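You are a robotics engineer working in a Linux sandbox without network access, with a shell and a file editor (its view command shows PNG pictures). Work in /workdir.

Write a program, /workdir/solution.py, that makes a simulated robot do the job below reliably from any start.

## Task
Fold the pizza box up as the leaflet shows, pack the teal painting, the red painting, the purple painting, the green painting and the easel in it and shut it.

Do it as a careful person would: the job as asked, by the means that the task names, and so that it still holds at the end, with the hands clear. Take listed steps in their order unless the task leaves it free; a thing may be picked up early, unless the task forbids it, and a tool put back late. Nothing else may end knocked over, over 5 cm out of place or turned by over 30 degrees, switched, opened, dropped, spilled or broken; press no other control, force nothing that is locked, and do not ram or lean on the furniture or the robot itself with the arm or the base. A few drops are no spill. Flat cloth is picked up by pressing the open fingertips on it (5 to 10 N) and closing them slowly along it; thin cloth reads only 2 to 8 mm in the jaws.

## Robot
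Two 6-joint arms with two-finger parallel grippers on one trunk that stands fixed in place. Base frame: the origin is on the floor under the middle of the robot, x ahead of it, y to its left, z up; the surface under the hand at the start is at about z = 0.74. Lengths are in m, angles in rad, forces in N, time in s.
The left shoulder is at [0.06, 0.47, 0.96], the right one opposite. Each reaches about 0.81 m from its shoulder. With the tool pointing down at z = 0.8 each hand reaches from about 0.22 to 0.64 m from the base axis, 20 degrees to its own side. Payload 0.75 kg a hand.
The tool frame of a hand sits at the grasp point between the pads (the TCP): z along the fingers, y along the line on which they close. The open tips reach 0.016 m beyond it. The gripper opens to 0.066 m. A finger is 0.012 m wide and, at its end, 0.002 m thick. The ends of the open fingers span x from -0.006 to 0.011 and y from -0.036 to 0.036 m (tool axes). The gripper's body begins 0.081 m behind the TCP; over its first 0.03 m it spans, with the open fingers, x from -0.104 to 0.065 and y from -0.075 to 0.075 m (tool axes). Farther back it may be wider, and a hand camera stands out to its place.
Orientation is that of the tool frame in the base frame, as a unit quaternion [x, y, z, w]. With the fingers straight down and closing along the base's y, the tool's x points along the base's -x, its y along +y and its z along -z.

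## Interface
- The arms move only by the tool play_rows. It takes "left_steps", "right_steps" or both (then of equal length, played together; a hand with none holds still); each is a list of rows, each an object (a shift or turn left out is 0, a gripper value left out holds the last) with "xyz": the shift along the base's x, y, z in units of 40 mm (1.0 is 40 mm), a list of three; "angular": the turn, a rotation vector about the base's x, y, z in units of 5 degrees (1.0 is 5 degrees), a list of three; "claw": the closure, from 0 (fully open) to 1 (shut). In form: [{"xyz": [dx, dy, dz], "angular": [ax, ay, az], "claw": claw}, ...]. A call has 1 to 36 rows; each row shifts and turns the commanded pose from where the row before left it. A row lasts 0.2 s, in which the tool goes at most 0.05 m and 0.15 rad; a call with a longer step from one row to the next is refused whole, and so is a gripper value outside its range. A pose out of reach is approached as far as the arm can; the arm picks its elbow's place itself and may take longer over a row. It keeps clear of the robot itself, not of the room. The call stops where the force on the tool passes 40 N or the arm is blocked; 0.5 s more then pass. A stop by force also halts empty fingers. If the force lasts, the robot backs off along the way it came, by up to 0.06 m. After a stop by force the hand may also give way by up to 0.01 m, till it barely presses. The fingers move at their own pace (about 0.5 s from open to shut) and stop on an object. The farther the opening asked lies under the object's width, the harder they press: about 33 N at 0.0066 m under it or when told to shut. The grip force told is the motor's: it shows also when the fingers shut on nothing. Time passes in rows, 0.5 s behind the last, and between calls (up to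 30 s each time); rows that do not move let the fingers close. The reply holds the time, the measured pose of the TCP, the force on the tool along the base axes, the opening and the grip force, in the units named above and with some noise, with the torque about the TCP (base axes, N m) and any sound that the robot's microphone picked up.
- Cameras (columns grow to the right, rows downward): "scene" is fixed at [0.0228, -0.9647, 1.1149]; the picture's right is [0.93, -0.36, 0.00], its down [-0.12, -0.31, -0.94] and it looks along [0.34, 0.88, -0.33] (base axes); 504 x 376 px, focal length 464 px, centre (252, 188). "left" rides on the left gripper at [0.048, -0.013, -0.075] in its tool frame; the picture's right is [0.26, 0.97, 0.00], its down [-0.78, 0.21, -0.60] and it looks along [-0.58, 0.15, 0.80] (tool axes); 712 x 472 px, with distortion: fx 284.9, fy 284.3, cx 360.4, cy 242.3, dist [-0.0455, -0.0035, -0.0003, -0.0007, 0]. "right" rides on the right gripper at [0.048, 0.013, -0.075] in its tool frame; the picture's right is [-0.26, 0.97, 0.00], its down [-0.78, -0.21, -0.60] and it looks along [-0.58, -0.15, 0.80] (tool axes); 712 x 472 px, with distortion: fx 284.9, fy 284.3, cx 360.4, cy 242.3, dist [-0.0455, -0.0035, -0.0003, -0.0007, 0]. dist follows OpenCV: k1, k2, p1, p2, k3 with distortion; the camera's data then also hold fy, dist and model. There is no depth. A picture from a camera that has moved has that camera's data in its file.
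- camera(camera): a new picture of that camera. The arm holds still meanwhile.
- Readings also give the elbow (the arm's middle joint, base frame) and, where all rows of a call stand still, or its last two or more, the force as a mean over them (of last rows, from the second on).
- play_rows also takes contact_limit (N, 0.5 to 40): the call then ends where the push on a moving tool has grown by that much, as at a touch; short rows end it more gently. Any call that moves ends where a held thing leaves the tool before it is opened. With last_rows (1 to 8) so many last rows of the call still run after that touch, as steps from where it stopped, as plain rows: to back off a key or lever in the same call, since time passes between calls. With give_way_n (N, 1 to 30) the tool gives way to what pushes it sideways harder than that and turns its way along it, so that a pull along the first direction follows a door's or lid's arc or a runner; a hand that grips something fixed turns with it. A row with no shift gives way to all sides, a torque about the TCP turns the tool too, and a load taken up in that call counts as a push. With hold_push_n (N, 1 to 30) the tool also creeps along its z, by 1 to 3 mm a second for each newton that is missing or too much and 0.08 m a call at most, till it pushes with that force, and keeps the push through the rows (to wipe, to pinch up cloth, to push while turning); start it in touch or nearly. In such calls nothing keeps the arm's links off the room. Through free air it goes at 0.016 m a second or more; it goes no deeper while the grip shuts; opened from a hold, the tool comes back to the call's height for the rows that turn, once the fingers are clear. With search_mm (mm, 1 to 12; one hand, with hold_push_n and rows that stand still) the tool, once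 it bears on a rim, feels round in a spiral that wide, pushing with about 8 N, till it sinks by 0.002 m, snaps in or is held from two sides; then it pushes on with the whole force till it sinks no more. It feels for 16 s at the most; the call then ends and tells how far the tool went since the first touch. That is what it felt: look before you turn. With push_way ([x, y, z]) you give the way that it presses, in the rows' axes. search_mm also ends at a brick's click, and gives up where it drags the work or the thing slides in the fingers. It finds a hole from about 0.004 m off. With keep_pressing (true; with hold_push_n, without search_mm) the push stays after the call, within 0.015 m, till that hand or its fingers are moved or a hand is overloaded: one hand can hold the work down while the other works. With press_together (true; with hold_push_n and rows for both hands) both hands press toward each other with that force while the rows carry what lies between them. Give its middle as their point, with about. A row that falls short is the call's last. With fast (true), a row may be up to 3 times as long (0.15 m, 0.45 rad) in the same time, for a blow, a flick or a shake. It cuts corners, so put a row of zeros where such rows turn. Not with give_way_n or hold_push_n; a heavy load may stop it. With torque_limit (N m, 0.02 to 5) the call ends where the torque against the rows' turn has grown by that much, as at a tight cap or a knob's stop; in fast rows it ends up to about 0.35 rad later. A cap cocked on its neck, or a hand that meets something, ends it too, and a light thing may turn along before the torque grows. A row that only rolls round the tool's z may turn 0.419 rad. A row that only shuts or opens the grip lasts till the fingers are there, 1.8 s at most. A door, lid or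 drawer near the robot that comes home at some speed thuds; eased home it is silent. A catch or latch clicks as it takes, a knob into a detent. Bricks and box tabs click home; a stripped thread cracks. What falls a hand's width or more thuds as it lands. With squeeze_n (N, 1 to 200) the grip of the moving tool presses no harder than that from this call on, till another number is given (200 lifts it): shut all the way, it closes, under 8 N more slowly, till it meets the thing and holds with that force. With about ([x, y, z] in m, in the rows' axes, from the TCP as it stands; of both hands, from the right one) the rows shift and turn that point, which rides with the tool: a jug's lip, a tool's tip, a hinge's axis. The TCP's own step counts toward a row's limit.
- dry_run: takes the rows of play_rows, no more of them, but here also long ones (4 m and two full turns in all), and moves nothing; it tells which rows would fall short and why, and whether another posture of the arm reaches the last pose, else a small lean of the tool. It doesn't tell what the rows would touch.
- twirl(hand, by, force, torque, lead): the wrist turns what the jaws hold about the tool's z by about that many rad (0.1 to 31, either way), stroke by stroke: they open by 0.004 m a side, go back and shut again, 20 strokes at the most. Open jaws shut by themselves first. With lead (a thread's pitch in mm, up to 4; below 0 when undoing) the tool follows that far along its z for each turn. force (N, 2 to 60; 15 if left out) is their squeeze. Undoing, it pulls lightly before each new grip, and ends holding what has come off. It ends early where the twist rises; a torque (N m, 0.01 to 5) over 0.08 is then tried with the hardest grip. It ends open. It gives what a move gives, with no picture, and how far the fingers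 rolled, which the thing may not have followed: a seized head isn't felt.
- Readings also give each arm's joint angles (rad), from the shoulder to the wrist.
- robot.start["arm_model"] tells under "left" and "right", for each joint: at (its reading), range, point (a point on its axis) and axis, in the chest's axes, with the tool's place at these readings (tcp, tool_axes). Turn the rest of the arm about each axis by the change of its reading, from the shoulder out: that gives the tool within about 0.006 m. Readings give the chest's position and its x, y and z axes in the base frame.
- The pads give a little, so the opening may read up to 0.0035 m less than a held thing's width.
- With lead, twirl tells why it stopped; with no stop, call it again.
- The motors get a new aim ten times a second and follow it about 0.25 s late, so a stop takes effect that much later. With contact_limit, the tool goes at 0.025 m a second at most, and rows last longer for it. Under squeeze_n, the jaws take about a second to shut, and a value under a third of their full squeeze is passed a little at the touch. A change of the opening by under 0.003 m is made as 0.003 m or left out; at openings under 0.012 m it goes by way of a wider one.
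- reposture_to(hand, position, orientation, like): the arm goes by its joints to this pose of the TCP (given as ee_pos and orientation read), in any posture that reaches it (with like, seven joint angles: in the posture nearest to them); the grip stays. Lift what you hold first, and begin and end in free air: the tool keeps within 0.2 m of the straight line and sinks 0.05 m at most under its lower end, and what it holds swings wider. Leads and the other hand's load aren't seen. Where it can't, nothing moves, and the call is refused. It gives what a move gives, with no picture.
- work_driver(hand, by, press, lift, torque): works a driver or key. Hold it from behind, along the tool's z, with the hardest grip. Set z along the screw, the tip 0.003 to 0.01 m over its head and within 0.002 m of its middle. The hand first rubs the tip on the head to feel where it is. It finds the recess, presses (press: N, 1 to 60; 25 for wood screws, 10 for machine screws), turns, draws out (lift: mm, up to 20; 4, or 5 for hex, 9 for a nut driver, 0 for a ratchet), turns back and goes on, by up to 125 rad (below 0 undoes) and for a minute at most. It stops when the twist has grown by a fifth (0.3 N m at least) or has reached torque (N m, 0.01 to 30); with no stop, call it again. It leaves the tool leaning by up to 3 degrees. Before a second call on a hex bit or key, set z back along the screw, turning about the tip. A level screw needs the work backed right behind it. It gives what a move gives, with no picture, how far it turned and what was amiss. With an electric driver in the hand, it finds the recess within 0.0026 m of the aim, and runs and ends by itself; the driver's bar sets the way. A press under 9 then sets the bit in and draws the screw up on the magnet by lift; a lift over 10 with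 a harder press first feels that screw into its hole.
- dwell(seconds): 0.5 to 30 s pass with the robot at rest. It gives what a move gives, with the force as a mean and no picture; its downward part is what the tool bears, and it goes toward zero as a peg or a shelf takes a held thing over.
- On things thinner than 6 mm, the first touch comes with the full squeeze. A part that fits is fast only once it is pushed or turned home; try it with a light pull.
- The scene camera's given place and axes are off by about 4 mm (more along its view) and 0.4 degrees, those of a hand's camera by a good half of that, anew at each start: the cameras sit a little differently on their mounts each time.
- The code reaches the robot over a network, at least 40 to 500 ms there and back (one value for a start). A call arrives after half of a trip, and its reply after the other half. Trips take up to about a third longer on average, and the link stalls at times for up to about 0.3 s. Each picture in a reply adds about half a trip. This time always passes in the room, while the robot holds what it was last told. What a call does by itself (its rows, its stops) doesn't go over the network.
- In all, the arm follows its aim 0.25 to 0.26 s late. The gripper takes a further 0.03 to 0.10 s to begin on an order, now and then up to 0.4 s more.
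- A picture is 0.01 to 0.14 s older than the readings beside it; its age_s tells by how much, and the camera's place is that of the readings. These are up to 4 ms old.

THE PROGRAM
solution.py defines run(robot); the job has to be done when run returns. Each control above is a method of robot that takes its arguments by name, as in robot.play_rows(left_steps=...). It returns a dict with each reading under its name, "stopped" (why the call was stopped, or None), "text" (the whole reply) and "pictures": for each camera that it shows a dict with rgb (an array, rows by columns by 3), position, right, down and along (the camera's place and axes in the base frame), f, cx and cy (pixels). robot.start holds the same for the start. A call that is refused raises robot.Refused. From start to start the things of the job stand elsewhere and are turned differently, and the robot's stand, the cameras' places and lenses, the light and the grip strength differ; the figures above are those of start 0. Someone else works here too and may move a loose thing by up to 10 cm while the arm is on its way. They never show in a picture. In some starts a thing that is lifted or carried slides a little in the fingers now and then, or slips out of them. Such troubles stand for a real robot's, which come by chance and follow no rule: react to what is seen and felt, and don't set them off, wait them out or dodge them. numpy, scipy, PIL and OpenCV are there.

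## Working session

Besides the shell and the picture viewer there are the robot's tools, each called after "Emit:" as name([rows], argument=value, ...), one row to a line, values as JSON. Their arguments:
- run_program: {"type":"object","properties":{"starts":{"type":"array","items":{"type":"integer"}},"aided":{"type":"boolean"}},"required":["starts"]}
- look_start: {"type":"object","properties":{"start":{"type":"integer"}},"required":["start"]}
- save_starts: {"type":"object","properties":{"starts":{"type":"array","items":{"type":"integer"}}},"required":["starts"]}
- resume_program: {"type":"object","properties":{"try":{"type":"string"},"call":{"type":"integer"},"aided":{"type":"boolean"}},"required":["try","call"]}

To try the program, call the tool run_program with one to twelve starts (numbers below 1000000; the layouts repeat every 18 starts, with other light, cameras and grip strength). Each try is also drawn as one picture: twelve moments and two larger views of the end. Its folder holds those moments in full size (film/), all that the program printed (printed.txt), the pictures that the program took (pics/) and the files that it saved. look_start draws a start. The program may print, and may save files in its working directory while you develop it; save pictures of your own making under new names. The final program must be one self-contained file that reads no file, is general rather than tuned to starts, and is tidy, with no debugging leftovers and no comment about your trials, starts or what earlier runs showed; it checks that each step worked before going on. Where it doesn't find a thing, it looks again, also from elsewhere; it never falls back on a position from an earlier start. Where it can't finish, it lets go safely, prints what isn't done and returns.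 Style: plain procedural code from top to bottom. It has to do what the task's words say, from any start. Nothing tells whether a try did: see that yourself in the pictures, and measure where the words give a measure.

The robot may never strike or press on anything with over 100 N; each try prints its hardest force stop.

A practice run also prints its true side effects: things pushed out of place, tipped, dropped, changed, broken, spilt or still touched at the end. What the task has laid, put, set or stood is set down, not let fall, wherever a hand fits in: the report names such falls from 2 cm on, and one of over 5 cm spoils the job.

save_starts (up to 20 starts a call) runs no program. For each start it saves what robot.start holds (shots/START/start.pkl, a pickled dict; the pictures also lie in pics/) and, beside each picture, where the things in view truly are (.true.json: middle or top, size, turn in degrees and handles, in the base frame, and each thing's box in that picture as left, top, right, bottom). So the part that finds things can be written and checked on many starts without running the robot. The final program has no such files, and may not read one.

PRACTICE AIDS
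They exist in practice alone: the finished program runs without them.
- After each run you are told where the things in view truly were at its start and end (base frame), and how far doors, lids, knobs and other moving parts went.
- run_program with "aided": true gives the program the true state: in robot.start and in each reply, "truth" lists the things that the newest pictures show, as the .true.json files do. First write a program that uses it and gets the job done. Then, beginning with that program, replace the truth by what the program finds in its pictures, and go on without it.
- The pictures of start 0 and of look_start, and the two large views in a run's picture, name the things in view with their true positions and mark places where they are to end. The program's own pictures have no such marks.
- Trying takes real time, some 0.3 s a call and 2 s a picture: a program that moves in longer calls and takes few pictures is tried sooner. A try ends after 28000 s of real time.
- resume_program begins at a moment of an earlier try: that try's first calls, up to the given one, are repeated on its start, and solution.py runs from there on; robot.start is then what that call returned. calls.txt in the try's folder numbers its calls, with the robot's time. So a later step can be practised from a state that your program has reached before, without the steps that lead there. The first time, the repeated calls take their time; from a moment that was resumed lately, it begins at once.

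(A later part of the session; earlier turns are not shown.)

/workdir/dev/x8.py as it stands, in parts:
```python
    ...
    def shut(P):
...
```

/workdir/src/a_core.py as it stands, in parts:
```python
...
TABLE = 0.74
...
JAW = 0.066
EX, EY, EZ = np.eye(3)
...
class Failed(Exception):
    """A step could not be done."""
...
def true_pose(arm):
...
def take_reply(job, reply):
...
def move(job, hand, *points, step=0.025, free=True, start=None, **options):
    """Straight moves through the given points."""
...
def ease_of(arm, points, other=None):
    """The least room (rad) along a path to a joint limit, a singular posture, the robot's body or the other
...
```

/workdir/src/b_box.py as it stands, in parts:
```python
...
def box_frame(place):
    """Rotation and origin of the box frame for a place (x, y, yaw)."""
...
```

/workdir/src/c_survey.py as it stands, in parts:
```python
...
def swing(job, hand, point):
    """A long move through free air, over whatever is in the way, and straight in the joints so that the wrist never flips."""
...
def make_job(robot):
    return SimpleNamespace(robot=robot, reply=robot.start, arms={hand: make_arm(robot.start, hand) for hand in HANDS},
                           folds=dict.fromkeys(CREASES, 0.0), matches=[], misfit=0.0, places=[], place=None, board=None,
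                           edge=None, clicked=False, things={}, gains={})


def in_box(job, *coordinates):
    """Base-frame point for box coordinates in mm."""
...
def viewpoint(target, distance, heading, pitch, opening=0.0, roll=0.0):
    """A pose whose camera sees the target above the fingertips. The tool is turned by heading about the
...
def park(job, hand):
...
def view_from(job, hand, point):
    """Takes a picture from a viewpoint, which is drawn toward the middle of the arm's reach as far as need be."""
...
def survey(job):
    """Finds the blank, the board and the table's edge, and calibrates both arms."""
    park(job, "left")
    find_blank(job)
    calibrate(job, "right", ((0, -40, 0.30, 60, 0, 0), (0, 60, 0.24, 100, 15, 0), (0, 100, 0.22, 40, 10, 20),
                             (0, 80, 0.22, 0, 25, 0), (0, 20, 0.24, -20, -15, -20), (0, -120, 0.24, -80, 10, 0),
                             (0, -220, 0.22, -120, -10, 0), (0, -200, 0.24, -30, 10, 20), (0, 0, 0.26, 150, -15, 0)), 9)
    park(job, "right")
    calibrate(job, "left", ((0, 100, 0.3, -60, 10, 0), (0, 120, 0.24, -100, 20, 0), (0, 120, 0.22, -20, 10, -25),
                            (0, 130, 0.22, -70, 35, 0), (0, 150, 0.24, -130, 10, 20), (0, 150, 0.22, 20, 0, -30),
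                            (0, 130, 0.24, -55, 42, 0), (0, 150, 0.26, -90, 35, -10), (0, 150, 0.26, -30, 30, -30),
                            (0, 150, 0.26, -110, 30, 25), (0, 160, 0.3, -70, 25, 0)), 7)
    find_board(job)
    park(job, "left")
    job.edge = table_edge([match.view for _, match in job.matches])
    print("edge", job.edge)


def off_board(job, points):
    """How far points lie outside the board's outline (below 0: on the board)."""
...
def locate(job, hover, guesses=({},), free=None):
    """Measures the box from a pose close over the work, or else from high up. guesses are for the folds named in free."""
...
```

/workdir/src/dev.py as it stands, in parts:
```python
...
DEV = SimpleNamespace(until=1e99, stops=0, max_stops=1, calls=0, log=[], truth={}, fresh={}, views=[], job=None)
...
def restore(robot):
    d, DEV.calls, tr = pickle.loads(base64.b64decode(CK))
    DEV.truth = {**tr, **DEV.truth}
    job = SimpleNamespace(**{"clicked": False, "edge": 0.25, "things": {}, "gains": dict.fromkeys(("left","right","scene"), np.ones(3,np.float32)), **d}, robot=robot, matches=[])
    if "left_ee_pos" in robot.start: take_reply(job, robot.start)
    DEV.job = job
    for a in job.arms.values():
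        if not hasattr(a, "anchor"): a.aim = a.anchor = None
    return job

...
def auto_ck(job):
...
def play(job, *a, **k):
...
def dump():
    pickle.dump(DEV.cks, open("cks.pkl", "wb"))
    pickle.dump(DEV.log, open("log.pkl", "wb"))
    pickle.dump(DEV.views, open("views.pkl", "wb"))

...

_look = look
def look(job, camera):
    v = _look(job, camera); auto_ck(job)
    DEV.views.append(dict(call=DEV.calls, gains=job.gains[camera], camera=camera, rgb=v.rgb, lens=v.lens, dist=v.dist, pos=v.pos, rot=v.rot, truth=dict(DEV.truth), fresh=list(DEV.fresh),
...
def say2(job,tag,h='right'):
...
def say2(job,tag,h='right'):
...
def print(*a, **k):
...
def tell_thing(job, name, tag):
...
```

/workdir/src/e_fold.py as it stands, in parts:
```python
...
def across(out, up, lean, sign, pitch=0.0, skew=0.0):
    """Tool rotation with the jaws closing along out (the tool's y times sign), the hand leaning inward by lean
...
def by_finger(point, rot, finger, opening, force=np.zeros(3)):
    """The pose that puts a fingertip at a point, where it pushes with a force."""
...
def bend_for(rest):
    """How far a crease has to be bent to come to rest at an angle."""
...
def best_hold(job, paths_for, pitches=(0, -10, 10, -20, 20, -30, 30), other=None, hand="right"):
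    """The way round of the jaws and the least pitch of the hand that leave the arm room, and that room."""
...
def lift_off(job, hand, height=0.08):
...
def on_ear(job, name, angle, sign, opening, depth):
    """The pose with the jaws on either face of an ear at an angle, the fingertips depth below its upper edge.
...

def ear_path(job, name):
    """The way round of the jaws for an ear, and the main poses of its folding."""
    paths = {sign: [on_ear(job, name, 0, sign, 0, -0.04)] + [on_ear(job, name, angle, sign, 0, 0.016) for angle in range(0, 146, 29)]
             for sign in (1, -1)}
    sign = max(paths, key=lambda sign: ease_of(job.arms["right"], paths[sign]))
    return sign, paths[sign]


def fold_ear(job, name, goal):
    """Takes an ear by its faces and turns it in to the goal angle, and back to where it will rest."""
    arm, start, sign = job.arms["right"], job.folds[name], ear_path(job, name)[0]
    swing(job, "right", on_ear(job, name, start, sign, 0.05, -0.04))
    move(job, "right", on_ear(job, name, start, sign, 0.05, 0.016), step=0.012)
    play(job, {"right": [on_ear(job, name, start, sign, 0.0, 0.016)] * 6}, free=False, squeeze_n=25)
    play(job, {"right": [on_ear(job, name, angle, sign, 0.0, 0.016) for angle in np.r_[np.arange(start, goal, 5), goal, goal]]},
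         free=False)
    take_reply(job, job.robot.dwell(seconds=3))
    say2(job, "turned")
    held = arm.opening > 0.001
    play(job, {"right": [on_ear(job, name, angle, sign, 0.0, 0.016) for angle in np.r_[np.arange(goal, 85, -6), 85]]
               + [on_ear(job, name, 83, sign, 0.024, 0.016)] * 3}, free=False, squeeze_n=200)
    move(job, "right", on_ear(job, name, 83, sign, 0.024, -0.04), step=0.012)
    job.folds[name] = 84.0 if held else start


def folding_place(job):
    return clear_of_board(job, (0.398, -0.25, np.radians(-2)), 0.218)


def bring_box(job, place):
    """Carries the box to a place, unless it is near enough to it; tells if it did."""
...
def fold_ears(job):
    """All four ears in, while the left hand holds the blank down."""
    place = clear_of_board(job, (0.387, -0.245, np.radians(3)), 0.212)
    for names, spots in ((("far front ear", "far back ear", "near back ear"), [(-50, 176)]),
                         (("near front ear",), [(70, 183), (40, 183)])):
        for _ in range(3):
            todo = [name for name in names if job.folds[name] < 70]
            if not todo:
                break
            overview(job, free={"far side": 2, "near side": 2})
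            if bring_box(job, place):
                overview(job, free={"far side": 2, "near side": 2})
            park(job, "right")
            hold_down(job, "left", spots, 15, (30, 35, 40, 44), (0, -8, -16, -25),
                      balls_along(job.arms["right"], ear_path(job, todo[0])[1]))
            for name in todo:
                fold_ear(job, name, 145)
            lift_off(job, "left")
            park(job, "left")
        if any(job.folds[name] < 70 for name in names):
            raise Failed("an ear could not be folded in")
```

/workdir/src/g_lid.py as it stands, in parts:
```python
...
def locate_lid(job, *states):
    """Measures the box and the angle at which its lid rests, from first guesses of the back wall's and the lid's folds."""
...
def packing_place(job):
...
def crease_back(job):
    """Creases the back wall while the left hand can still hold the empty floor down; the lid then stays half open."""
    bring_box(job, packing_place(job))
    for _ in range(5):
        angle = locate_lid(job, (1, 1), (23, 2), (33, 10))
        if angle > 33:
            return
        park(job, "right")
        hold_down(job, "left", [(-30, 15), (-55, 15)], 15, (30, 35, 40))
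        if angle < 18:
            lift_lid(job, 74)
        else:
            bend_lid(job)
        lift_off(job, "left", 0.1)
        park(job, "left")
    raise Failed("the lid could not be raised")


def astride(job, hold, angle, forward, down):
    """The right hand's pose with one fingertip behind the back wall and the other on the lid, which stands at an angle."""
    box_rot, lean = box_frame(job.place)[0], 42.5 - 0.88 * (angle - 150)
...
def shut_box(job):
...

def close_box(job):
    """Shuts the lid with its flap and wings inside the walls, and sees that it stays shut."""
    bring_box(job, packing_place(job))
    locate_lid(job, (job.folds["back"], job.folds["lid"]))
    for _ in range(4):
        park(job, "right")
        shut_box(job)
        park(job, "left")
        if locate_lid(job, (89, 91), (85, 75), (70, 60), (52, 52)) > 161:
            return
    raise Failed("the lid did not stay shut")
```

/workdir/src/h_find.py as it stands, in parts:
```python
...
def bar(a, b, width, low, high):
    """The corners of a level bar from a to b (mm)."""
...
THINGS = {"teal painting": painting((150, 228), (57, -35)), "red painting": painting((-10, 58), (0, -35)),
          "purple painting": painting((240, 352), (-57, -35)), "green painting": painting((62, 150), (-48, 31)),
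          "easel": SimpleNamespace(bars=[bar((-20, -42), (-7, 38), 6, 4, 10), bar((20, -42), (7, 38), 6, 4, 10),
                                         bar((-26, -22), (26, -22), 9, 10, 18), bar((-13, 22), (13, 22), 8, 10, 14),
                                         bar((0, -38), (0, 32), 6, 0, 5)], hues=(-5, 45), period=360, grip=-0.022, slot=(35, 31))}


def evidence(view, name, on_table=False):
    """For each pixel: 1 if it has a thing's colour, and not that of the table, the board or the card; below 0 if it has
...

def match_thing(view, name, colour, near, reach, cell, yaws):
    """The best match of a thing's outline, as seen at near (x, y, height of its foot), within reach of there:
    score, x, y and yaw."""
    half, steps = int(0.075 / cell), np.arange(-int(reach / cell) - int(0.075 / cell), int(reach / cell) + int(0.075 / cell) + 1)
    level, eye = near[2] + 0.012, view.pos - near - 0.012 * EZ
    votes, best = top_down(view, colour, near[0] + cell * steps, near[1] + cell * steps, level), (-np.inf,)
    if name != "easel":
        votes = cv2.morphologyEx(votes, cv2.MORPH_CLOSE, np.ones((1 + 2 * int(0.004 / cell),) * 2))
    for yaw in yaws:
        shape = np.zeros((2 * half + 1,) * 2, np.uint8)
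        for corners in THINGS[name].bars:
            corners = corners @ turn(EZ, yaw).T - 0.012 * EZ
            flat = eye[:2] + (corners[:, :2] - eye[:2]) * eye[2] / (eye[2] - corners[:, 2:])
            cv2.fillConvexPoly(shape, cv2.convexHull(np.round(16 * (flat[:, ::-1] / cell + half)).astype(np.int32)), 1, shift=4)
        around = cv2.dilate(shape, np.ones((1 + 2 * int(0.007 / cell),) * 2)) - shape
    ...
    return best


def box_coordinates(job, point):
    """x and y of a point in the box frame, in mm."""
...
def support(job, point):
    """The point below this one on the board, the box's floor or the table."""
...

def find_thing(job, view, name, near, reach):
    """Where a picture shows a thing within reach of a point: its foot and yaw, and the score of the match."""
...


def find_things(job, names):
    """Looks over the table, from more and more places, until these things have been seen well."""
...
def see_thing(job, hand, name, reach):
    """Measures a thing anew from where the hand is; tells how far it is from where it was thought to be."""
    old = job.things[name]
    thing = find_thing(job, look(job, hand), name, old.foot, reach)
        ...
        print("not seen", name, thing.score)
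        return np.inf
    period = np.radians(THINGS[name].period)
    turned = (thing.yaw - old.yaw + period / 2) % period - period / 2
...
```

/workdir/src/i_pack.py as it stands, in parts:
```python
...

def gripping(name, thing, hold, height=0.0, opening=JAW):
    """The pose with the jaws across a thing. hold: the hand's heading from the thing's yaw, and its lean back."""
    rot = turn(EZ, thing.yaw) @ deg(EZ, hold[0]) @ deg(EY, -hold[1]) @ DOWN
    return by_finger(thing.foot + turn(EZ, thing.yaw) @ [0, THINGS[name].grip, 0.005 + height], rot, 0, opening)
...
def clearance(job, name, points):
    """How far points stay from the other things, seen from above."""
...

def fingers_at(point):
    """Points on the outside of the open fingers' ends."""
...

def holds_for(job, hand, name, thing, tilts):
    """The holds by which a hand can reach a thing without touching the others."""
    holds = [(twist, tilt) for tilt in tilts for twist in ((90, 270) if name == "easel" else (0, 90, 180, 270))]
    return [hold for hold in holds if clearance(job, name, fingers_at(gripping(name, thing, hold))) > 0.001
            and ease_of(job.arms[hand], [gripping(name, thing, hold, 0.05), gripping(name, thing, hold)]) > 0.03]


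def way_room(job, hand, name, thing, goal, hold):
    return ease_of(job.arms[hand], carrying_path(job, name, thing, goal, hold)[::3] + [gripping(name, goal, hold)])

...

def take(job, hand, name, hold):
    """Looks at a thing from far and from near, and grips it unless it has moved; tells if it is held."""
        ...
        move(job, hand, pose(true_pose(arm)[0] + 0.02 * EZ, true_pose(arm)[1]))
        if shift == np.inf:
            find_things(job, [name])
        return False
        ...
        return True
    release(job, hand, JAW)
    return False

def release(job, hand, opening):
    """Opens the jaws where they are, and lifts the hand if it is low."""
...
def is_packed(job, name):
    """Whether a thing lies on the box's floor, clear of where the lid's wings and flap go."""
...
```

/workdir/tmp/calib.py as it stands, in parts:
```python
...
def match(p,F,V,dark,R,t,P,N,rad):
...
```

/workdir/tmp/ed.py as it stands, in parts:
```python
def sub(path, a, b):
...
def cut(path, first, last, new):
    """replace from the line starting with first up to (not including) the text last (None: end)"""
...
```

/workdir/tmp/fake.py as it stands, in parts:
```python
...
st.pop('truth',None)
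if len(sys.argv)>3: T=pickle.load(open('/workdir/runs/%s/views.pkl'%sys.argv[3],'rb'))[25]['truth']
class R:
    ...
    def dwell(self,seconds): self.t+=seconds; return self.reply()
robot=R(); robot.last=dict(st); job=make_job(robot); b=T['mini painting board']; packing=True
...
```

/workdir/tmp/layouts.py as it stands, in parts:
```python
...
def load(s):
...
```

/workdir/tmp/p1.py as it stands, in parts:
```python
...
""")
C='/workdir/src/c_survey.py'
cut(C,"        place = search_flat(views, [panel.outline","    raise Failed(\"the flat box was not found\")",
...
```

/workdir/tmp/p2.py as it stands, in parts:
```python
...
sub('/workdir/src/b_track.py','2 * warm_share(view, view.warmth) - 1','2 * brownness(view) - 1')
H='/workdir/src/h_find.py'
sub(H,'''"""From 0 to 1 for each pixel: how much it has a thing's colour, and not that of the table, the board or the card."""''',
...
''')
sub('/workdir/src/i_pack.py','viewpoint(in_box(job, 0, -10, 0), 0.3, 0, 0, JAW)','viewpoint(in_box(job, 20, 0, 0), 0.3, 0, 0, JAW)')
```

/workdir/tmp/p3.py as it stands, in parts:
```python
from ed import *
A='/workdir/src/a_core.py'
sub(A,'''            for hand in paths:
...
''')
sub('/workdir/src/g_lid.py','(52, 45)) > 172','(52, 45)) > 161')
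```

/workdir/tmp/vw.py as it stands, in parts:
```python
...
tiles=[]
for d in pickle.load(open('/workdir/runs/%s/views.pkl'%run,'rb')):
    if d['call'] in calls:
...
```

View /workdir/tmp/a.png

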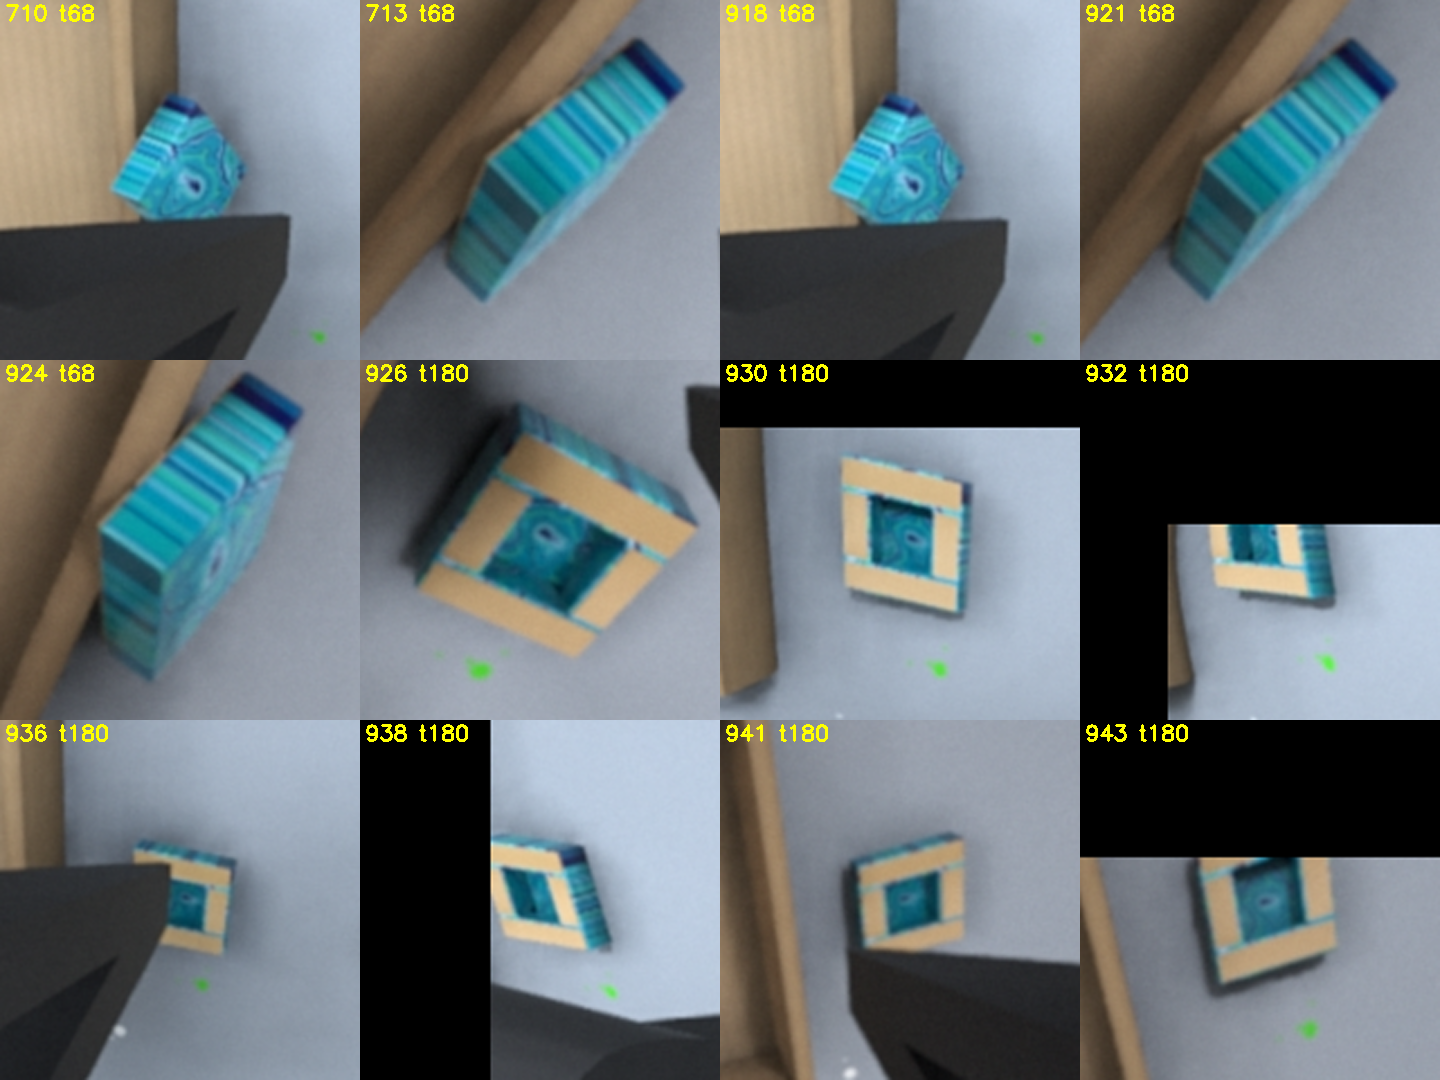

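```bash
cd /workdir && python3 - <<'EOT'
import glob,re,numpy as np
first=[];second=[];ev=[]
for f in sorted(glob.glob('runs/09[45]_*/dev.txt')+glob.glob('runs/106*/dev.txt')):
    if 'start37' in f and '106' in f: continue
    L=open(f).read().split('\n'); last={}
    for i,l in enumerate(L):
        m=re.match(r'\d+ (found|seen) (\w+).*?\[\s*([-\d.]+)\s+([-\d.]+).*? s([\d.]+)',l)
        if m:
            p=np.array([float(m[3]),float(m[4])]); n=m[2]
            k=1 if L[i-1].startswith('--') else 2 if L[i-2].startswith('--') and m[1]=='seen' else 0
            if k==1: first.append((float(m[5]),f[5:16],n))
            if k==2:
                second.append((float(m[5]),f[5:16],n))
                if np.linalg.norm(p-last[n])>8: ev.append((f[5:16],n,'moved between looks',np.linalg.norm(p-last[n])))
            last[n]=p
        if l.startswith('not seen'): ev.append((f[5:16],l[:40],L[i-1][:40]))
print(len(first),sorted(first)[:12]); print(len(second),sorted(second)[:12]); 
for e in ev: print(e)
import pickle
V=pickle.load(open('/workdir/runs/106_start37/views.pkl','rb'))
print([d['truth']['teal painting'] for d in V if d['call']==713])
EOT
ls dev | tail -30; cat dev/$(ls -t dev | grep -v z2 | head -1); grep -n "^69[0-9] \|^70[0-9] " runs/095_start33/dev.txt | cut -c1-150; grep -n CHECKPOINT runs/095_start33/dev.txt | cut -c1-120
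```

```text
354 [(0.35, '106_start20', 'teal'), (0.38, '094_start20', 'teal'), (0.41, '095_start44', 'easel'), (0.42, '094_start21', 'red'), (0.43, '106_start43', 'easel'), (0.44, '106_start51', 'red'), (0.46, '095_start50', 'easel'), (0.47, '095_start50', 'easel'), (0.47, '095_start50', 'easel'), (0.47, '106_start20', 'easel'), (0.48, '094_start20', 'purpl'), (0.48, '095_start50', 'easel')]
293 [(0.35, '095_start41', 'easel'), (0.38, '094_start21', 'red'), (0.42, '094_start20', 'purpl'), (0.43, '094_start18', 'easel'), (0.44, '094_start21', 'purpl'), (0.47, '095_start22', 'easel'), (0.48, '095_start27', 'easel'), (0.51, '095_start44', 'easel'), (0.52, '095_start33', 'red'), (0.53, '094_start25', 'purpl'), (0.53, '106_start22', 'red'), (0.54, '095_start52', 'teal')]
('094_start18', 'not seen teal painting 0.267514887713718', '673 seen teal  [303.4   2.  740. ] y21 s')
('094_start20', 'not seen purple painting 0.2986231314742', '847 seen purpl [563.5 123.2 749. ] y83 s')
('094_start20', 'not seen purple painting 0.3217560494165', '854 seen purpl [562.8 122.5 749. ] y81 s')
('094_start20', 'not seen purple painting 0.3394234446913', '861 seen purpl [563.5 123.2 749. ] y82 s')
('094_start20', 'not seen purple painting 0.2783834632768', '868 seen purpl [563.4 123.2 749. ] y82 s')
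('094_start20', 'not seen purple painting 0.0832114471910', '892 seen purpl [305.    4.2 740. ] y-251')
('094_start21', 'red', 'moved between looks', np.float64(60.78889701253018))
('094_start24', 'not seen red painting 0.1935907419122012', '663 seen red p [325.9  -2.5 749. ] y19 s')
('094_start29', 'not seen red painting 0.1779473064720573', '683 seen red p [376.   10.6 749. ] y29 s')
('094_start31', 'red', 'moved between looks', np.float64(96.04686356149273))
('095_start22', 'purpl', 'moved between looks', np.float64(57.34012556665707))
('095_start33', 'red', 'moved between looks', np.float64(61.000737700457314))
('095_start33', 'not seen red painting 0.0046167567507541', '-- red painting right (90, 0) [ 349.3 -2')
('095_start35', 'not seen teal painting 8.39424808940309e', '-- teal painting left (90, 0) [305.   5.')
('095_start35', 'not seen purple painting 0.2571587311303', '756 seen purpl [307.3   6.5 740. ] y-68 ')
('095_start35', 'not seen easel 1.094119567525186e-17', '-- easel right (90, 0) [ 379.9 -146.2  7')
('095_start35', 'not seen easel 2.7694724053380044e-17', '-- easel right (90, 0) [ 379.9 -146.2  7')
('095_start35', 'not seen easel 4.0766235559186704e-17', '-- easel right (90, 0) [ 379.9 -146.2  7')
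('095_start35', 'not seen easel 6.079510280167116e-17', '-- easel right (90, 0) [ 379.9 -146.2  7')
('095_start35', 'not seen easel 5.163549779046332e-17', '-- easel right (90, 0) [ 379.9 -146.2  7')
('095_start35', 'not seen easel 3.734324431638084e-17', '-- easel right (90, 0) [ 379.9 -146.2  7')
('095_start35', 'not seen easel 5.19229143913094e-17', '-- easel right (90, 0) [ 379.9 -146.2  7')
('095_start35', 'not seen easel 4.071429487420208e-17', '-- easel right (90, 0) [ 379.9 -146.2  7')
('095_start35', 'not seen easel 5.585204672549635e-17', '-- easel right (90, 0) [ 379.9 -146.2  7')
('095_start35', 'not seen easel 3.579662922693089e-17', '-- easel right (90, 0) [ 379.9 -146.2  7')
('095_start35', 'not seen easel 3.7016471930217967e-17', '-- easel right (90, 0) [ 379.9 -146.2  7')
('095_start35', 'not seen easel 2.848699325265193e-17', '-- easel right (90, 0) [ 379.9 -146.2  7')
('095_start35', 'not seen easel 3.2689768128746405e-17', '-- easel right (90, 0) [ 379.9 -146.2  7')
('095_start35', 'not seen easel 4.3864289234639326e-17', '-- easel right (90, 0) [ 379.9 -146.2  7')
('095_start35', 'not seen easel 4.441511747952806e-17', '-- easel right (90, 0) [ 379.9 -146.2  7')
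('095_start35', 'not seen easel 4.990368994275848e-17', '-- easel right (90, 0) [ 379.9 -146.2  7')
('095_start35', 'not seen easel 3.5998207612327545e-17', '-- easel right (90, 0) [ 379.9 -146.2  7')
('095_start41', 'not seen easel 0.32547799297630425', '842 seen easel [305.   -2.5 740. ] y-179')
('095_start41', 'not seen easel 0.3220805211086716', '857 seen easel [305.1  -2.5 740. ] y181 ')
('095_start41', 'not seen easel 0.30639472875702245', '872 seen easel [305.   -2.5 740. ] y180 ')
('095_start41', 'not seen easel 0.3315130898473044', '887 seen easel [305.   -2.5 740. ] y181 ')
('095_start41', 'not seen easel 0.29980226972203466', '902 seen easel [305.7  -2.5 740. ] y180 ')
('095_start41', 'not seen easel 0.3252338098905042', '917 seen easel [305.   -2.5 740. ] y180 ')
('095_start50', 'not seen easel 0.2508691627692744', '815 seen easel [305.8   5.  740. ] y-179')
('095_start50', 'not seen easel 0.24208652722781107', '830 seen easel [305.8   4.2 740. ] y181 ')
('095_start50', 'not seen easel 0.23031767894294344', '845 seen easel [305.7   4.9 740. ] y181 ')
('095_start50', 'not seen easel 0.2373870307877219', '860 seen easel [305.8   4.2 740. ] y181 ')
('095_start50', 'not seen easel 0.2573986929664517', '875 seen easel [305.8   4.9 740. ] y181 ')
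('095_start50', 'not seen easel 0.19953382750284415', '890 seen easel [305.8   4.9 740. ] y180 ')
('095_start50', 'not seen easel 0.2537325675512922', '905 seen easel [305.7   5.  740. ] y181 ')
('095_start50', 'not seen easel 0.24778687244434347', '920 seen easel [305.7   4.9 740. ] y181 ')
('095_start50', 'not seen easel 0.2449626076728451', '935 seen easel [305.7   4.9 740. ] y181 ')
('095_start50', 'not seen easel 0.23074730007885313', '950 seen easel [306.6   4.9 740. ] y180 ')
('095_start50', 'not seen easel 0.21035004182413616', '965 seen easel [306.5   4.9 740. ] y180 ')
('095_start50', 'not seen easel 0.2379409630442815', '980 seen easel [305.8   4.9 740. ] y181 ')
('095_start50', 'not seen easel 0.25536904168204794', '995 seen easel [305.7   4.9 740. ] y181 ')
('095_start50', 'not seen easel 0.2552095399285755', '1010 seen easel [305.9   4.2 740. ] y181')
('095_start50', 'not seen easel 0.2502803013899932', '1025 seen easel [305.8   5.  740. ] y181')
('095_start50', 'not seen easel 0.2536148751617237', '1040 seen easel [305.8   4.9 740. ] y181')
('095_start50', 'not seen easel 0.23239757730048513', '1055 seen easel [305.8   4.9 740. ] y181')
('095_start50', 'not seen easel 0.23902452379357514', '1070 seen easel [306.6   4.9 740. ] y180')
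('095_start50', 'not seen easel 0.221805339980066', '1085 seen easel [306.5   4.9 740. ] y180')
('095_start50', 'not seen easel 0.2440041592109748', '1100 seen easel [305.9   4.9 740. ] y181')
('095_start50', 'not seen easel 0.23337508178655528', '1115 seen easel [305.7   4.9 740. ] y181')
('095_start50', 'not seen easel 0.23544813466385364', '1130 seen easel [305.7   4.9 740. ] y181')
('095_start50', 'not seen easel 0.2443837377229603', '1145 seen easel [305.8   4.9 740. ] y181')
('095_start50', 'not seen easel 0.24277409495042712', '1160 seen easel [305.8   4.9 740. ] y181')
('095_start50', 'not seen easel 0.2254531459168532', '1175 seen easel [305.8   4.9 740. ] y181')
('095_start50', 'not seen easel 0.23919654168677607', '1190 seen easel [305.7   4.9 740. ] y181')
('095_start50', 'not seen easel 0.23120239119253688', '1205 seen easel [305.8   4.9 740. ] y181')
('095_start50', 'not seen easel 0.24344546816764623', '1220 seen easel [305.7   4.2 740. ] y181')
('095_start50', 'not seen easel 0.24229395375988788', '1235 seen easel [305.7   4.9 740. ] y181')
('095_start50', 'not seen easel 0.2221488969936933', '1250 seen easel [306.5   4.9 740. ] y180')
('095_start50', 'not seen easel 0.24760462979705583', '1265 seen easel [305.8   4.9 740. ] y181')
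('095_start52', 'teal', 'moved between looks', np.float64(83.17842268280877))
('106_start20', 'easel', 'moved between looks', np.float64(68.81525993556951))
('106_start22', 'red', 'moved between looks', np.float64(95.54778909006738))
('106_start30', 'not seen purple painting 0.2991365600455', '877 seen purpl [306.5   5.8 740. ] y-71 ')
('106_start51', 'teal', 'moved between looks', np.float64(39.34323321741619))
[{'name': 'teal painting', 'centre': [0.339, -0.077, 0.776], 'size': [0.05, 0.05, 0.016], 'yaw': 22.0, 'tilt': 68, 'foot_top_z': [0.74, 0.812]}]
x27.py
x28.py
x29.py
x3.py
x30.py
x31.py
x32.py
x33.py
x34.py
x35.py
x36.py
x37.py
x38.py
x39.py
x4.py
x40.py
x41.py
x42.py
x5.py
x6.py
x7.py
x8.py
x9.py
y1.py
y2.py
y3.py
y4.py
y5.py
z1.py
z2.py
name,along="near wing",-225
def state(job,stand,tag):
    arm=job.arms['right']; pl,f=gauged(job); p,rr=true_pose(arm); j=moved(job,pl,**f)
    cr,o,up=crease_frame(j,name,along); sg=np.sign(rr[:,1]@o); w=WIDTHS[name.split()[-1]]
    lean=np.degrees(np.arctan2(rr[:,2]@o,-rr[:,2]@up))
    tips=[p+tip_lever(rr,s,arm.opening)-cr for s in (-sg,sg)]; t2=np.array([[t@o,t@up] for t in tips])
    e=np.array([0,-CARD/2])+w*ray(f[name]); s=(e-t2[1])@ray(lean+90)
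    print(DEV.calls,tag,'l%.2f t%.1f s%.2f op%.1f g%.1f'%(lean,f[name],s*1e3,arm.opening*1e3,job.reply['right_finger_force']),'F %.0f %.0f'%(arm.force@o,arm.force[2]),'T %.2f'%(np.array(job.reply['right_torque'])@np.cross(o,up)),'in %.1f %.2f out %.1f %.2f'%tuple(t2.ravel()*1e3))
    return t2
def start_pry(job,hold,lean,press,push):
    arm, (width, angle) = job.arms["right"], edge_of(job, name)
    stand = stance(job, name, along, JAW - 0.004 - width * np.cos(np.radians(angle)), hold)
    press_down(job, stand, lean, JAW, 8, width * np.sin(np.radians(angle)) + 0.012); state(job,stand,'down')
    stand.tip = stand.tip - 0.003 * stand.out
    play(job, {"right": with_jaws([at(stand, lean, JAW - 0.005, 8, 3)] * 4, JAW - 0.007)}, free=False, squeeze_n=8)
    anchor(job, stand)
    for share in (0.6, 0.85, 1):
        play(job, {"right": with_jaws([at(stand, lean, arm.opening, share * press, share * push)] * 2, JAW - 0.007)}, free=False)
        stand.trim -= max(arm.force[2] - share * press - 1, 0)
    state(job,stand,'pressed')
    return stand, arm.opening - width * np.cos(np.radians(angle))
def trial(job,stages,press=24):
    arm=job.arms['right']; lean=-3
    job.place,f=gauged(job); job.folds[name]=max(f[name],0); width,angle=edge_of(job,name)
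    hold, room, stroke = next_stroke(job, name, along, 0, 0); print(hold,room)
    swing(job, "right", at(stance(job, name, along, 0.012, hold), 0, JAW, height=0.09))
    stand,inset=start_pry(job,hold,lean,press,stages[0][2]); ok=True
    for end,squeeze,push in stages:
        path = [at(stand, k, span_of(width, inset, angle, k + 3), press, push, roll=np.clip((k + 3) / 2, 0, 1))
                for k in np.r_[lean, lean, np.arange(lean, end, 1.0 if end < 15 else 1.4), end, end, end]]
        done=play(job, {"right": with_jaws(path, less=0.014)}, free=False, squeeze_n=squeeze); state(job,stand,'e%.1f q%.0f'%(end,squeeze))
        if not done or arm.opening < path[-1].opening - 0.011: ok=False; break
        trim(job, stand, 28)
        lean = end
    let_go(job, stand, lean / 3, JAW, 0.045); state(job,stand,'rest')
    return gauged(job)[1][name]>3
def experiment(job):
    DEV.max_stops=8
    bring_box(job, clear_of_board(job, (0.385, -0.18, np.radians(4)), 0.2)); checkpoint(job,'placed')
    for q,h in ((14,4),(17,7),(20,9),(23,11)):
        if trial(job,[(0.5,0.7*q,4),(4,q,h),(6,q,h),(8,q,h),(10,q,h),(14,q,h),(22,0.88*q,0.8*h),(31,0.65*q,0.6*h)]): break
183:692 down left tip [304.9   6.1 745.8] op 49.5 F [-1.4  2.7  3.2] t 1713
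18:CHECKPOINT cal call 41 t 98 469 -201 y-16 t0 | 
51:CHECKPOINT sides call 204 t 487 372 -252 y-1 t0 | s84,90 fe-8,-29 be-8,-29
62:CHECKPOINT ears call 257 t 643 389 -240 y4 t0 | s85,90 fe83,83 be83,83 F-1,0,0
73:CHECKPOINT top call 327 t 792 384 -256 y6 t0 | s85,90 fe82,83 be83,82 F-0,28,1
98:CHECKPOINT front call 370 t 902 368 -244 y-1 t0 | s90,90 fe90,90 be83,82 F89,94,85
116:CHECKPOINT far wing call 445 t 1104 353 -175 y-5 t0 | s90,90 fe90,90 be83,82 F89,94,85 w96,0,0
135:CHECKPOINT near wing call 524 t 1314 417 -162 y11 t0 | s90,90 fe90,90 be83,82 F89,94,85 w96,94,0
149:CHECKPOINT flap call 591 t 1466 381 -173 y5 t0 | s90,90 fe90,90 be82,82 F89,94,85 w96,94,54
158:CHECKPOINT back call 631 t 1590 349 -179 y1 t0 | s90,90 fe90,90 be85,85 F89,94,86 w96,94,49 L34,6
```

```bash
cd /workdir && cp -r src src_106 && cd tmp && python3 - <<'EOT'
from ed import *
S='/workdir/src/'
# --- shut check
cut(S+'g_lid.py','def close_box(job):',None,'''def shows_contents(job):
    """Whether a painting can be seen in the box from above."""
    view = view_from(job, "right", viewpoint(in_box(job, 0, -70, 0), 0.36, 0, 0, JAW))
    return any(find_thing(job, view, name, in_box(job, 0, 0, 0), 0.1).score > 0.55 for name in THINGS if name != "easel")


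def close_box(job):
    """Shuts the lid with its flap and wings inside the walls, and sees that it stays shut."""
    bring_box(job, packing_place(job))
    locate_lid(job, (job.folds["back"], job.folds["lid"]))
    for _ in range(4):
        park(job, "right")
        shut_box(job)
        park(job, "left")
        if shows_contents(job):
            locate_lid(job, (49, 39), (51, 55))
        elif locate_lid(job, (89, 91)) > 161:
            return
    raise Failed("the lid did not stay shut")
''')
# --- ears
sub(S+'e_fold.py','''def ear_path(job, name):
    """The way round of the jaws for an ear, and the main poses of its folding."""
    paths = {sign: [on_ear(job, name, 0, sign, 0, -0.04)] + [on_ear(job, name, angle, sign, 0, 0.016) for angle in range(0, 146, 29)]
             for sign in (1, -1)}''','''def ear_path(job, name):
    """The way round of the jaws for an ear, and the main poses of its folding."""
    angles = np.linspace(0, bend_for(EAR_RESTS[name.split()[1]]), 6)
    paths = {sign: [on_ear(job, name, 0, sign, 0, -0.04)] + [on_ear(job, name, angle, sign, 0, 0.016) for angle in angles]
             for sign in (1, -1)}''')
cut(S+'e_fold.py','def fold_ear(job, name, goal):','def folding_place','''def fold_ear(job, name):
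    """Takes an ear by its faces, over-bends it, and turns it back to where it will rest."""
    arm, start, sign, rest = job.arms["right"], job.folds[name], ear_path(job, name)[0], EAR_RESTS[name.split()[1]]
    goal = bend_for(rest)
    swing(job, "right", on_ear(job, name, start, sign, 0.05, -0.04))
    move(job, "right", on_ear(job, name, start, sign, 0.05, 0.016), step=0.012)
    play(job, {"right": [on_ear(job, name, start, sign, 0.0, 0.016)] * 6}, free=False, squeeze_n=25)
    play(job, {"right": [on_ear(job, name, angle, sign, 0.0, 0.016) for angle in np.r_[np.arange(start, goal, 5), goal, goal]]},
         free=False)
    take_reply(job, job.robot.dwell(seconds=3))
    say2(job, "turned")
    held = arm.opening > 0.001
    play(job, {"right": [on_ear(job, name, angle, sign, 0.0, 0.016) for angle in np.r_[np.arange(goal, rest + 1, -6), rest + 1]]
               + [on_ear(job, name, rest - 1, sign, 0.024, 0.016)] * 3}, free=False, squeeze_n=200)
    move(job, "right", on_ear(job, name, rest - 1, sign, 0.024, -0.04), step=0.012)
    job.folds[name] = rest if held else start


''')
s=open(S+'e_fold.py').read()
s=s.replace('bend_for(EAR_RESTS[name.split()[1]]), 6)','ear_bend(name), 6)').replace('''    arm, start, sign, rest = job.arms["right"], job.folds[name], ear_path(job, name)[0], EAR_RESTS[name.split()[1]]
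    goal = bend_for(rest)
''','''    arm, start, sign, goal = job.arms["right"], job.folds[name], ear_path(job, name)[0], ear_bend(name)
    rest = 0.66 * (goal - 18)
''').replace('def ear_path(job, name):','''def ear_bend(name):
    """How far an ear is bent. A back ear has to rest inside the back wall's crease, or it would wedge that wall down."""
    return 155 if "back" in name else 145


def ear_path(job, name):''').replace('fold_ear(job, name, 145)','fold_ear(job, name)')
open(S+'e_fold.py','w').write(s)
# --- finder
sub(S+'h_find.py','''grip=-0.022, slot=(35, 31))}
''','''grip=-0.022, slot=(35, 31))}
# A painting's back: a wooden frame (0) around a coloured middle (1).
PAINTING_BACK = [(bar((0, -24), (0, 24), 48, 16, 16), 0), (bar((0, -13), (0, 13), 26, 16, 16), 1)]
''')
sub(S+'h_find.py','def match_thing(view, name, colour, near, reach, cell, yaws):','def match_thing(view, name, parts, colour, near, reach, cell, yaws):')
sub(S+'h_find.py','''    """The best match of a thing's outline, as seen at near (x, y, height of its foot), within reach of there:
    score, x, y and yaw."""''','''    """The best match of a thing's coloured parts, as seen at near (x, y, height of its foot), within reach of there:
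    score, x, y and yaw."""''')
sub(S+'h_find.py','for corners in THINGS[name].bars:','for corners, coloured in parts:')
sub(S+'h_find.py','.astype(np.int32)), 1, shift=4)','.astype(np.int32)), coloured, shift=4)')
cut(S+'h_find.py','def find_thing(job','def find_things','''def find_parts(job, view, name, parts, near, reach):
    """match_thing from coarse to fine: the thing's foot and yaw, and the score of the match."""
    period = THINGS[name].period
    _, x, y, yaw = match_thing(view, name, parts, evidence(view, name), np.r_[near[:2], TABLE + 0.006], reach, 0.003,
                               np.radians(np.arange(0, period, 10)))
    colour = evidence(view, name, support(job, (x, y))[2] == TABLE and off_board(job, np.array([x, y])) > 0.04)
    yaws = np.radians(np.arange(0, period, 6))
    for reach, cell in ((0.02, 0.0015), (0.005, 0.0007)):
        foot = support(job, (x, y))
        score, x, y, yaw = match_thing(view, name, parts, colour, foot, reach, cell, yaws)
        yaws = yaw + np.radians(np.arange(-6, 7))
    return SimpleNamespace(foot=np.r_[x, y, foot[2]], yaw=yaw, score=score)


def find_thing(job, view, name, near, reach):
    """Where a picture shows a thing within reach of a point. A painting that has once been lost may lie on its face."""
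    parts = [(corners, 1) for corners in THINGS[name].bars]
    sides = [parts, parts + PAINTING_BACK] if name in job.lost and name != "easel" else [parts]
    return max((find_parts(job, view, name, side, near, reach) for side in sides), key=lambda thing: thing.score)


''')
sub(S+'h_find.py','''    """Measures a thing anew from where the hand is; tells how far it is from where it was thought to be."""''','''    """Measures a thing anew from where the hand is; tells how far it is from where it was thought to be.
    A weak match, as under glare, can only confirm that place."""''')
sub(S+'h_find.py','''        return np.inf
''','''        return 0.0 if thing.score > 0.15 and np.linalg.norm(thing.foot - old.foot) < 0.007 else np.inf
''')
sub(S+'c_survey.py','things={}, gains={})','things={}, lost=set(), gains={})')
sub(S+'c_survey.py','''    print("edge", job.edge)''','''    job.matches = []
    print("edge", job.edge)''')
# --- packing
sub(S+'i_pack.py','''def fingers_at(point):''','''def meets_wall(job, points):
    return any(abs(np.abs(box_coordinates(job, point)).max() - 91) < 8 for point in points)


def fingers_at(point):''')
cut(S+'i_pack.py','def holds_for(','def way_room','''def holds_for(job, hand, name, thing, tilts):
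    """The holds by which a hand can reach a thing without touching the others; those that graze a wall come last."""
    holds = [(twist, tilt) for tilt in tilts for twist in ((90, 270) if name == "easel" else (0, 90, 180, 270))]
    holds = [hold for hold in holds if clearance(job, name, fingers_at(gripping(name, thing, hold))) > 0.001
             and ease_of(job.arms[hand], [gripping(name, thing, hold, 0.05), gripping(name, thing, hold)]) > 0.03]
    return sorted(holds, key=lambda hold: meets_wall(job, fingers_at(gripping(name, thing, hold))))


''')
sub(S+'i_pack.py','''def take(job, hand, name, hold):''','''def look_into_box(job):
    park(job, "left")
    locate(job, viewpoint(in_box(job, 20, 0, 0), 0.3, 0, 0, JAW))


def stroke_flat(job, x, side):
    """A fingertip strokes away from the front wall (side: 1 outside, -1 inside), lower each time but above
    what lies flat, so that a thing that leans there lies down."""
    def point(away, z, hold):
        return by_finger(in_box(job, x, WALL_Y + side * away, z), across(side * box_frame(job.place)[0][:, 1], EZ, -20, *hold), 0, 0.0)

    strokes = [(-25, 95), (-25, 60), (45, 60), (10, 68), (10, 45), (55, 45), (55, 65), (10, 62), (10, 31), (60, 31), (55, 95)]
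    hold = best_hold(job, lambda hold: [point(away, z, hold) for away, z in strokes])[0]
    park(job, "left")
    swing(job, "right", point(*strokes[0], hold))
    move(job, "right", *[point(away, z, hold) for away, z in strokes[1:]], step=0.005, free=False)
    say2(job, "stroked")
    lift_off(job, "right", 0.05)
    look_into_box(job)


def find_again(job, hand, name, spot):
    """Finds a thing that was lost near a spot. If it may have fallen against the front wall, it is stroked flat first."""
    def seen_from_above(hand, spot):
        return find_thing(job, view_from(job, hand, viewpoint(support(job, spot), 0.25, 0, 0, JAW)), name, spot, 0.1)

    job.lost.add(name)
    thing = seen_from_above(hand, spot)
    x, y = box_coordinates(job, thing.foot)
    print("above", x, y, thing.score)
    if thing.score > 0.1 and abs(x) < 115 and abs(y - WALL_Y) < 42:
        stroke_flat(job, x, 1 if y > WALL_Y else -1)
        thing = seen_from_above("right", thing.foot)
    if thing.score > 0.5:
        job.things[name] = thing
        tell_thing(job, name, "again")
    else:
        find_things(job, [name])


def take(job, hand, name, hold):''')
sub(S+'i_pack.py','''        if shift == np.inf:
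            find_things(job, [name])''','''        if shift == np.inf:
            find_again(job, hand, name, job.things[name].foot)''')
sub(S+'i_pack.py','''        release(job, hand, JAW)
        find_things(job, [name])''','''        release(job, hand, JAW)
        find_again(job, hand, name, true_pose(arm)[0])''')
sub(S+'i_pack.py','''    park(job, "left")
    locate(job, viewpoint(in_box(job, 20, 0, 0), 0.3, 0, 0, JAW))
    lost = [name for name in names if see_thing(job, "right", name, 0.14) == np.inf]
    if lost:
        find_things(job, lost)
''','''    look_into_box(job)
    for name in [name for name in names if see_thing(job, "right", name, 0.14) == np.inf]:
        find_again(job, "right", name, job.things[name].foot)
''')
cut(S+'i_pack.py','''        if not todo:
            return
    raise Failed("not packed''',None,'''    out = [name for name in todo if not is_packed(job, name)]
    if out:
        raise Failed("not packed: the " + ", the ".join(out))
''')
sub(S+'i_pack.py','''packing

def gripping''','''packing

WALL_Y = 88     # the middle of the doubled front wall in the box frame (mm)


def gripping''')
# --- dev: stream the views to disk
sub(S+'dev.py','''    pickle.dump(DEV.views, open("views.pkl", "wb"))''','''    flush_views()''')
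sub(S+'dev.py','''_look = look
def look(job, camera):
    v = _look(job, camera); auto_ck(job)''','''def flush_views():
    with open("views.pkl", "ab") as f:
        while DEV.views: pickle.dump([DEV.views.pop(0)], f)
def load_views(run):
    out = []
    with open("/workdir/runs/%s/views.pkl" % run, "rb") as f:
        while f.peek(1): out += pickle.load(f)
    return out
_look = look
def look(job, camera):
    v = _look(job, camera); auto_ck(job); flush_views()''')
sub(S+'dev.py','"things": {},','"things": {}, "lost": set(),')
sub('vw.py',"pickle.load(open('/workdir/runs/%s/views.pkl'%run,'rb'))","load_views(run)")
sub('fake.py',"pickle.load(open('/workdir/runs/%s/views.pkl'%sys.argv[3],'rb'))","load_views(sys.argv[3])")
EOT
cd /workdir && ./mkz.sh && tail -22 src/i_pack.py && cat tmp/fake.py
```

```text
    look_into_box(job)
    for name in [name for name in names if see_thing(job, "right", name, 0.14) == np.inf]:
        find_again(job, "right", name, job.things[name].foot)
    return [name for name in names if not is_packed(job, name)]


def pack_things(job):
    """Packs the things in the order of their list; one is left for later only while others are in its way."""
    find_things(job, list(THINGS))
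    todo = list(THINGS)
    for _ in range(40):
        name, plan = next(((name, plan) for name in todo for plan in [plan_for(job, name)] if plan), (None, None))
        if plan is None:
            break
        hand, hold, goal = plan
        print("--", name, hand, hold, goal.foot * 1e3, np.degrees(goal.yaw))
        if take(job, hand, name, hold) and set_down(job, hand, name, hold, goal) and hand == "right":
            out = left_to_pack(job, [other for other in THINGS if other == name or other not in todo])
            todo = [other for other in THINGS if other in out or other in todo and other != name]
    out = [name for name in todo if not is_packed(job, name)]
    if out:
        raise Failed("not packed: the " + ", the ".join(out))
import sys,pickle,json
sys.path.insert(0,'/workdir')
import solution as S
from solution import *
s=int(sys.argv[1])
st=pickle.load(open('/workdir/shots/%d/start.pkl'%s,'rb')); T={}
for cam in ('scene','right','left'):
    d=json.load(open('/workdir/shots/%d/pics/000_%s.true.json'%(s,cam))); T.update({t['name']:t for t in (d if isinstance(d,list) else d['things'])})
st.pop('truth',None)
if len(sys.argv)>3: T=load_views(sys.argv[3])[25]['truth']
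class R:
    start=st; Refused=ValueError; t=0; n=0
    def reply(self):
        r=dict(self.last); r['time_s']=self.t; r['text']=''; r['stopped']=None; return r
    def play_rows(self,left_steps=None,right_steps=None,**k):
        self.t+=0.7+0.2*len(left_steps or right_steps); self.n+=1
        for h,rows in (('left',left_steps),('right',right_steps)):
            if rows:
                assert all(np.linalg.norm(r['xyz'])<=1.25 and np.linalg.norm(r['angular'])*5<8.6 for r in rows)
                a=job.arms[h]; q=a.q
                tq=solve_joints(a,a.aim.pos,a.aim.rot,posture_for(a,a.aim.pos,a.aim.rot))[0]; q=tq-joint_error(a.flaw,weight_torques(a,tq))
                p,r=chain(a,q)[:2]; self.last[h+'_ee_pos']=p; self.last[h+'_orientation']=Rotation.from_matrix(r).as_quat(); self.last[h+'_joint angles']=np.insert(q,2,0)
                o=(1-rows[-1]['claw'])*JAW
                self.last[h+'_opening']=0.049 if o<0.01 and self.last[h+'_opening']>0.04 and packing else o
        return self.reply()
    def camera(self,camera): return dict(pictures=st['pictures'])
    def dwell(self,seconds): self.t+=seconds; return self.reply()
robot=R(); robot.last=dict(st); job=make_job(robot); b=T['mini painting board']; packing=True
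S.print=print=S._print
job.edge=float(sys.argv[2]); job.board=np.r_[b['centre'][:2],np.radians(b['yaw']+90)]; job.place=packing_place(job)
job.folds.update(dict.fromkeys(CREASES,90.)); job.folds.update(back=33.,lid=10.,flap=45.)
first={n:SimpleNamespace(foot=np.r_[T[n]['centre'][:2],0.749],yaw=np.radians(T[n]['yaw'])) for n in THINGS}
S.find_thing=lambda job,view,name,near,reach: SimpleNamespace(foot=job.things.get(name,first[name]).foot.copy(),yaw=job.things.get(name,first[name]).yaw,score=0.9)
S.locate=lambda job,hover,*a: swing(job,'right',hover)
S.tell_thing=lambda *a:None
pack_things(job); print(robot.t,robot.n); packing=False
S.say2=S.tell=lambda *a:None
def ov(job,guesses,free): job.folds.update(guesses[0])
S.overview=ov
close_box(job); withdraw(job); print(robot.t,robot.n)
```

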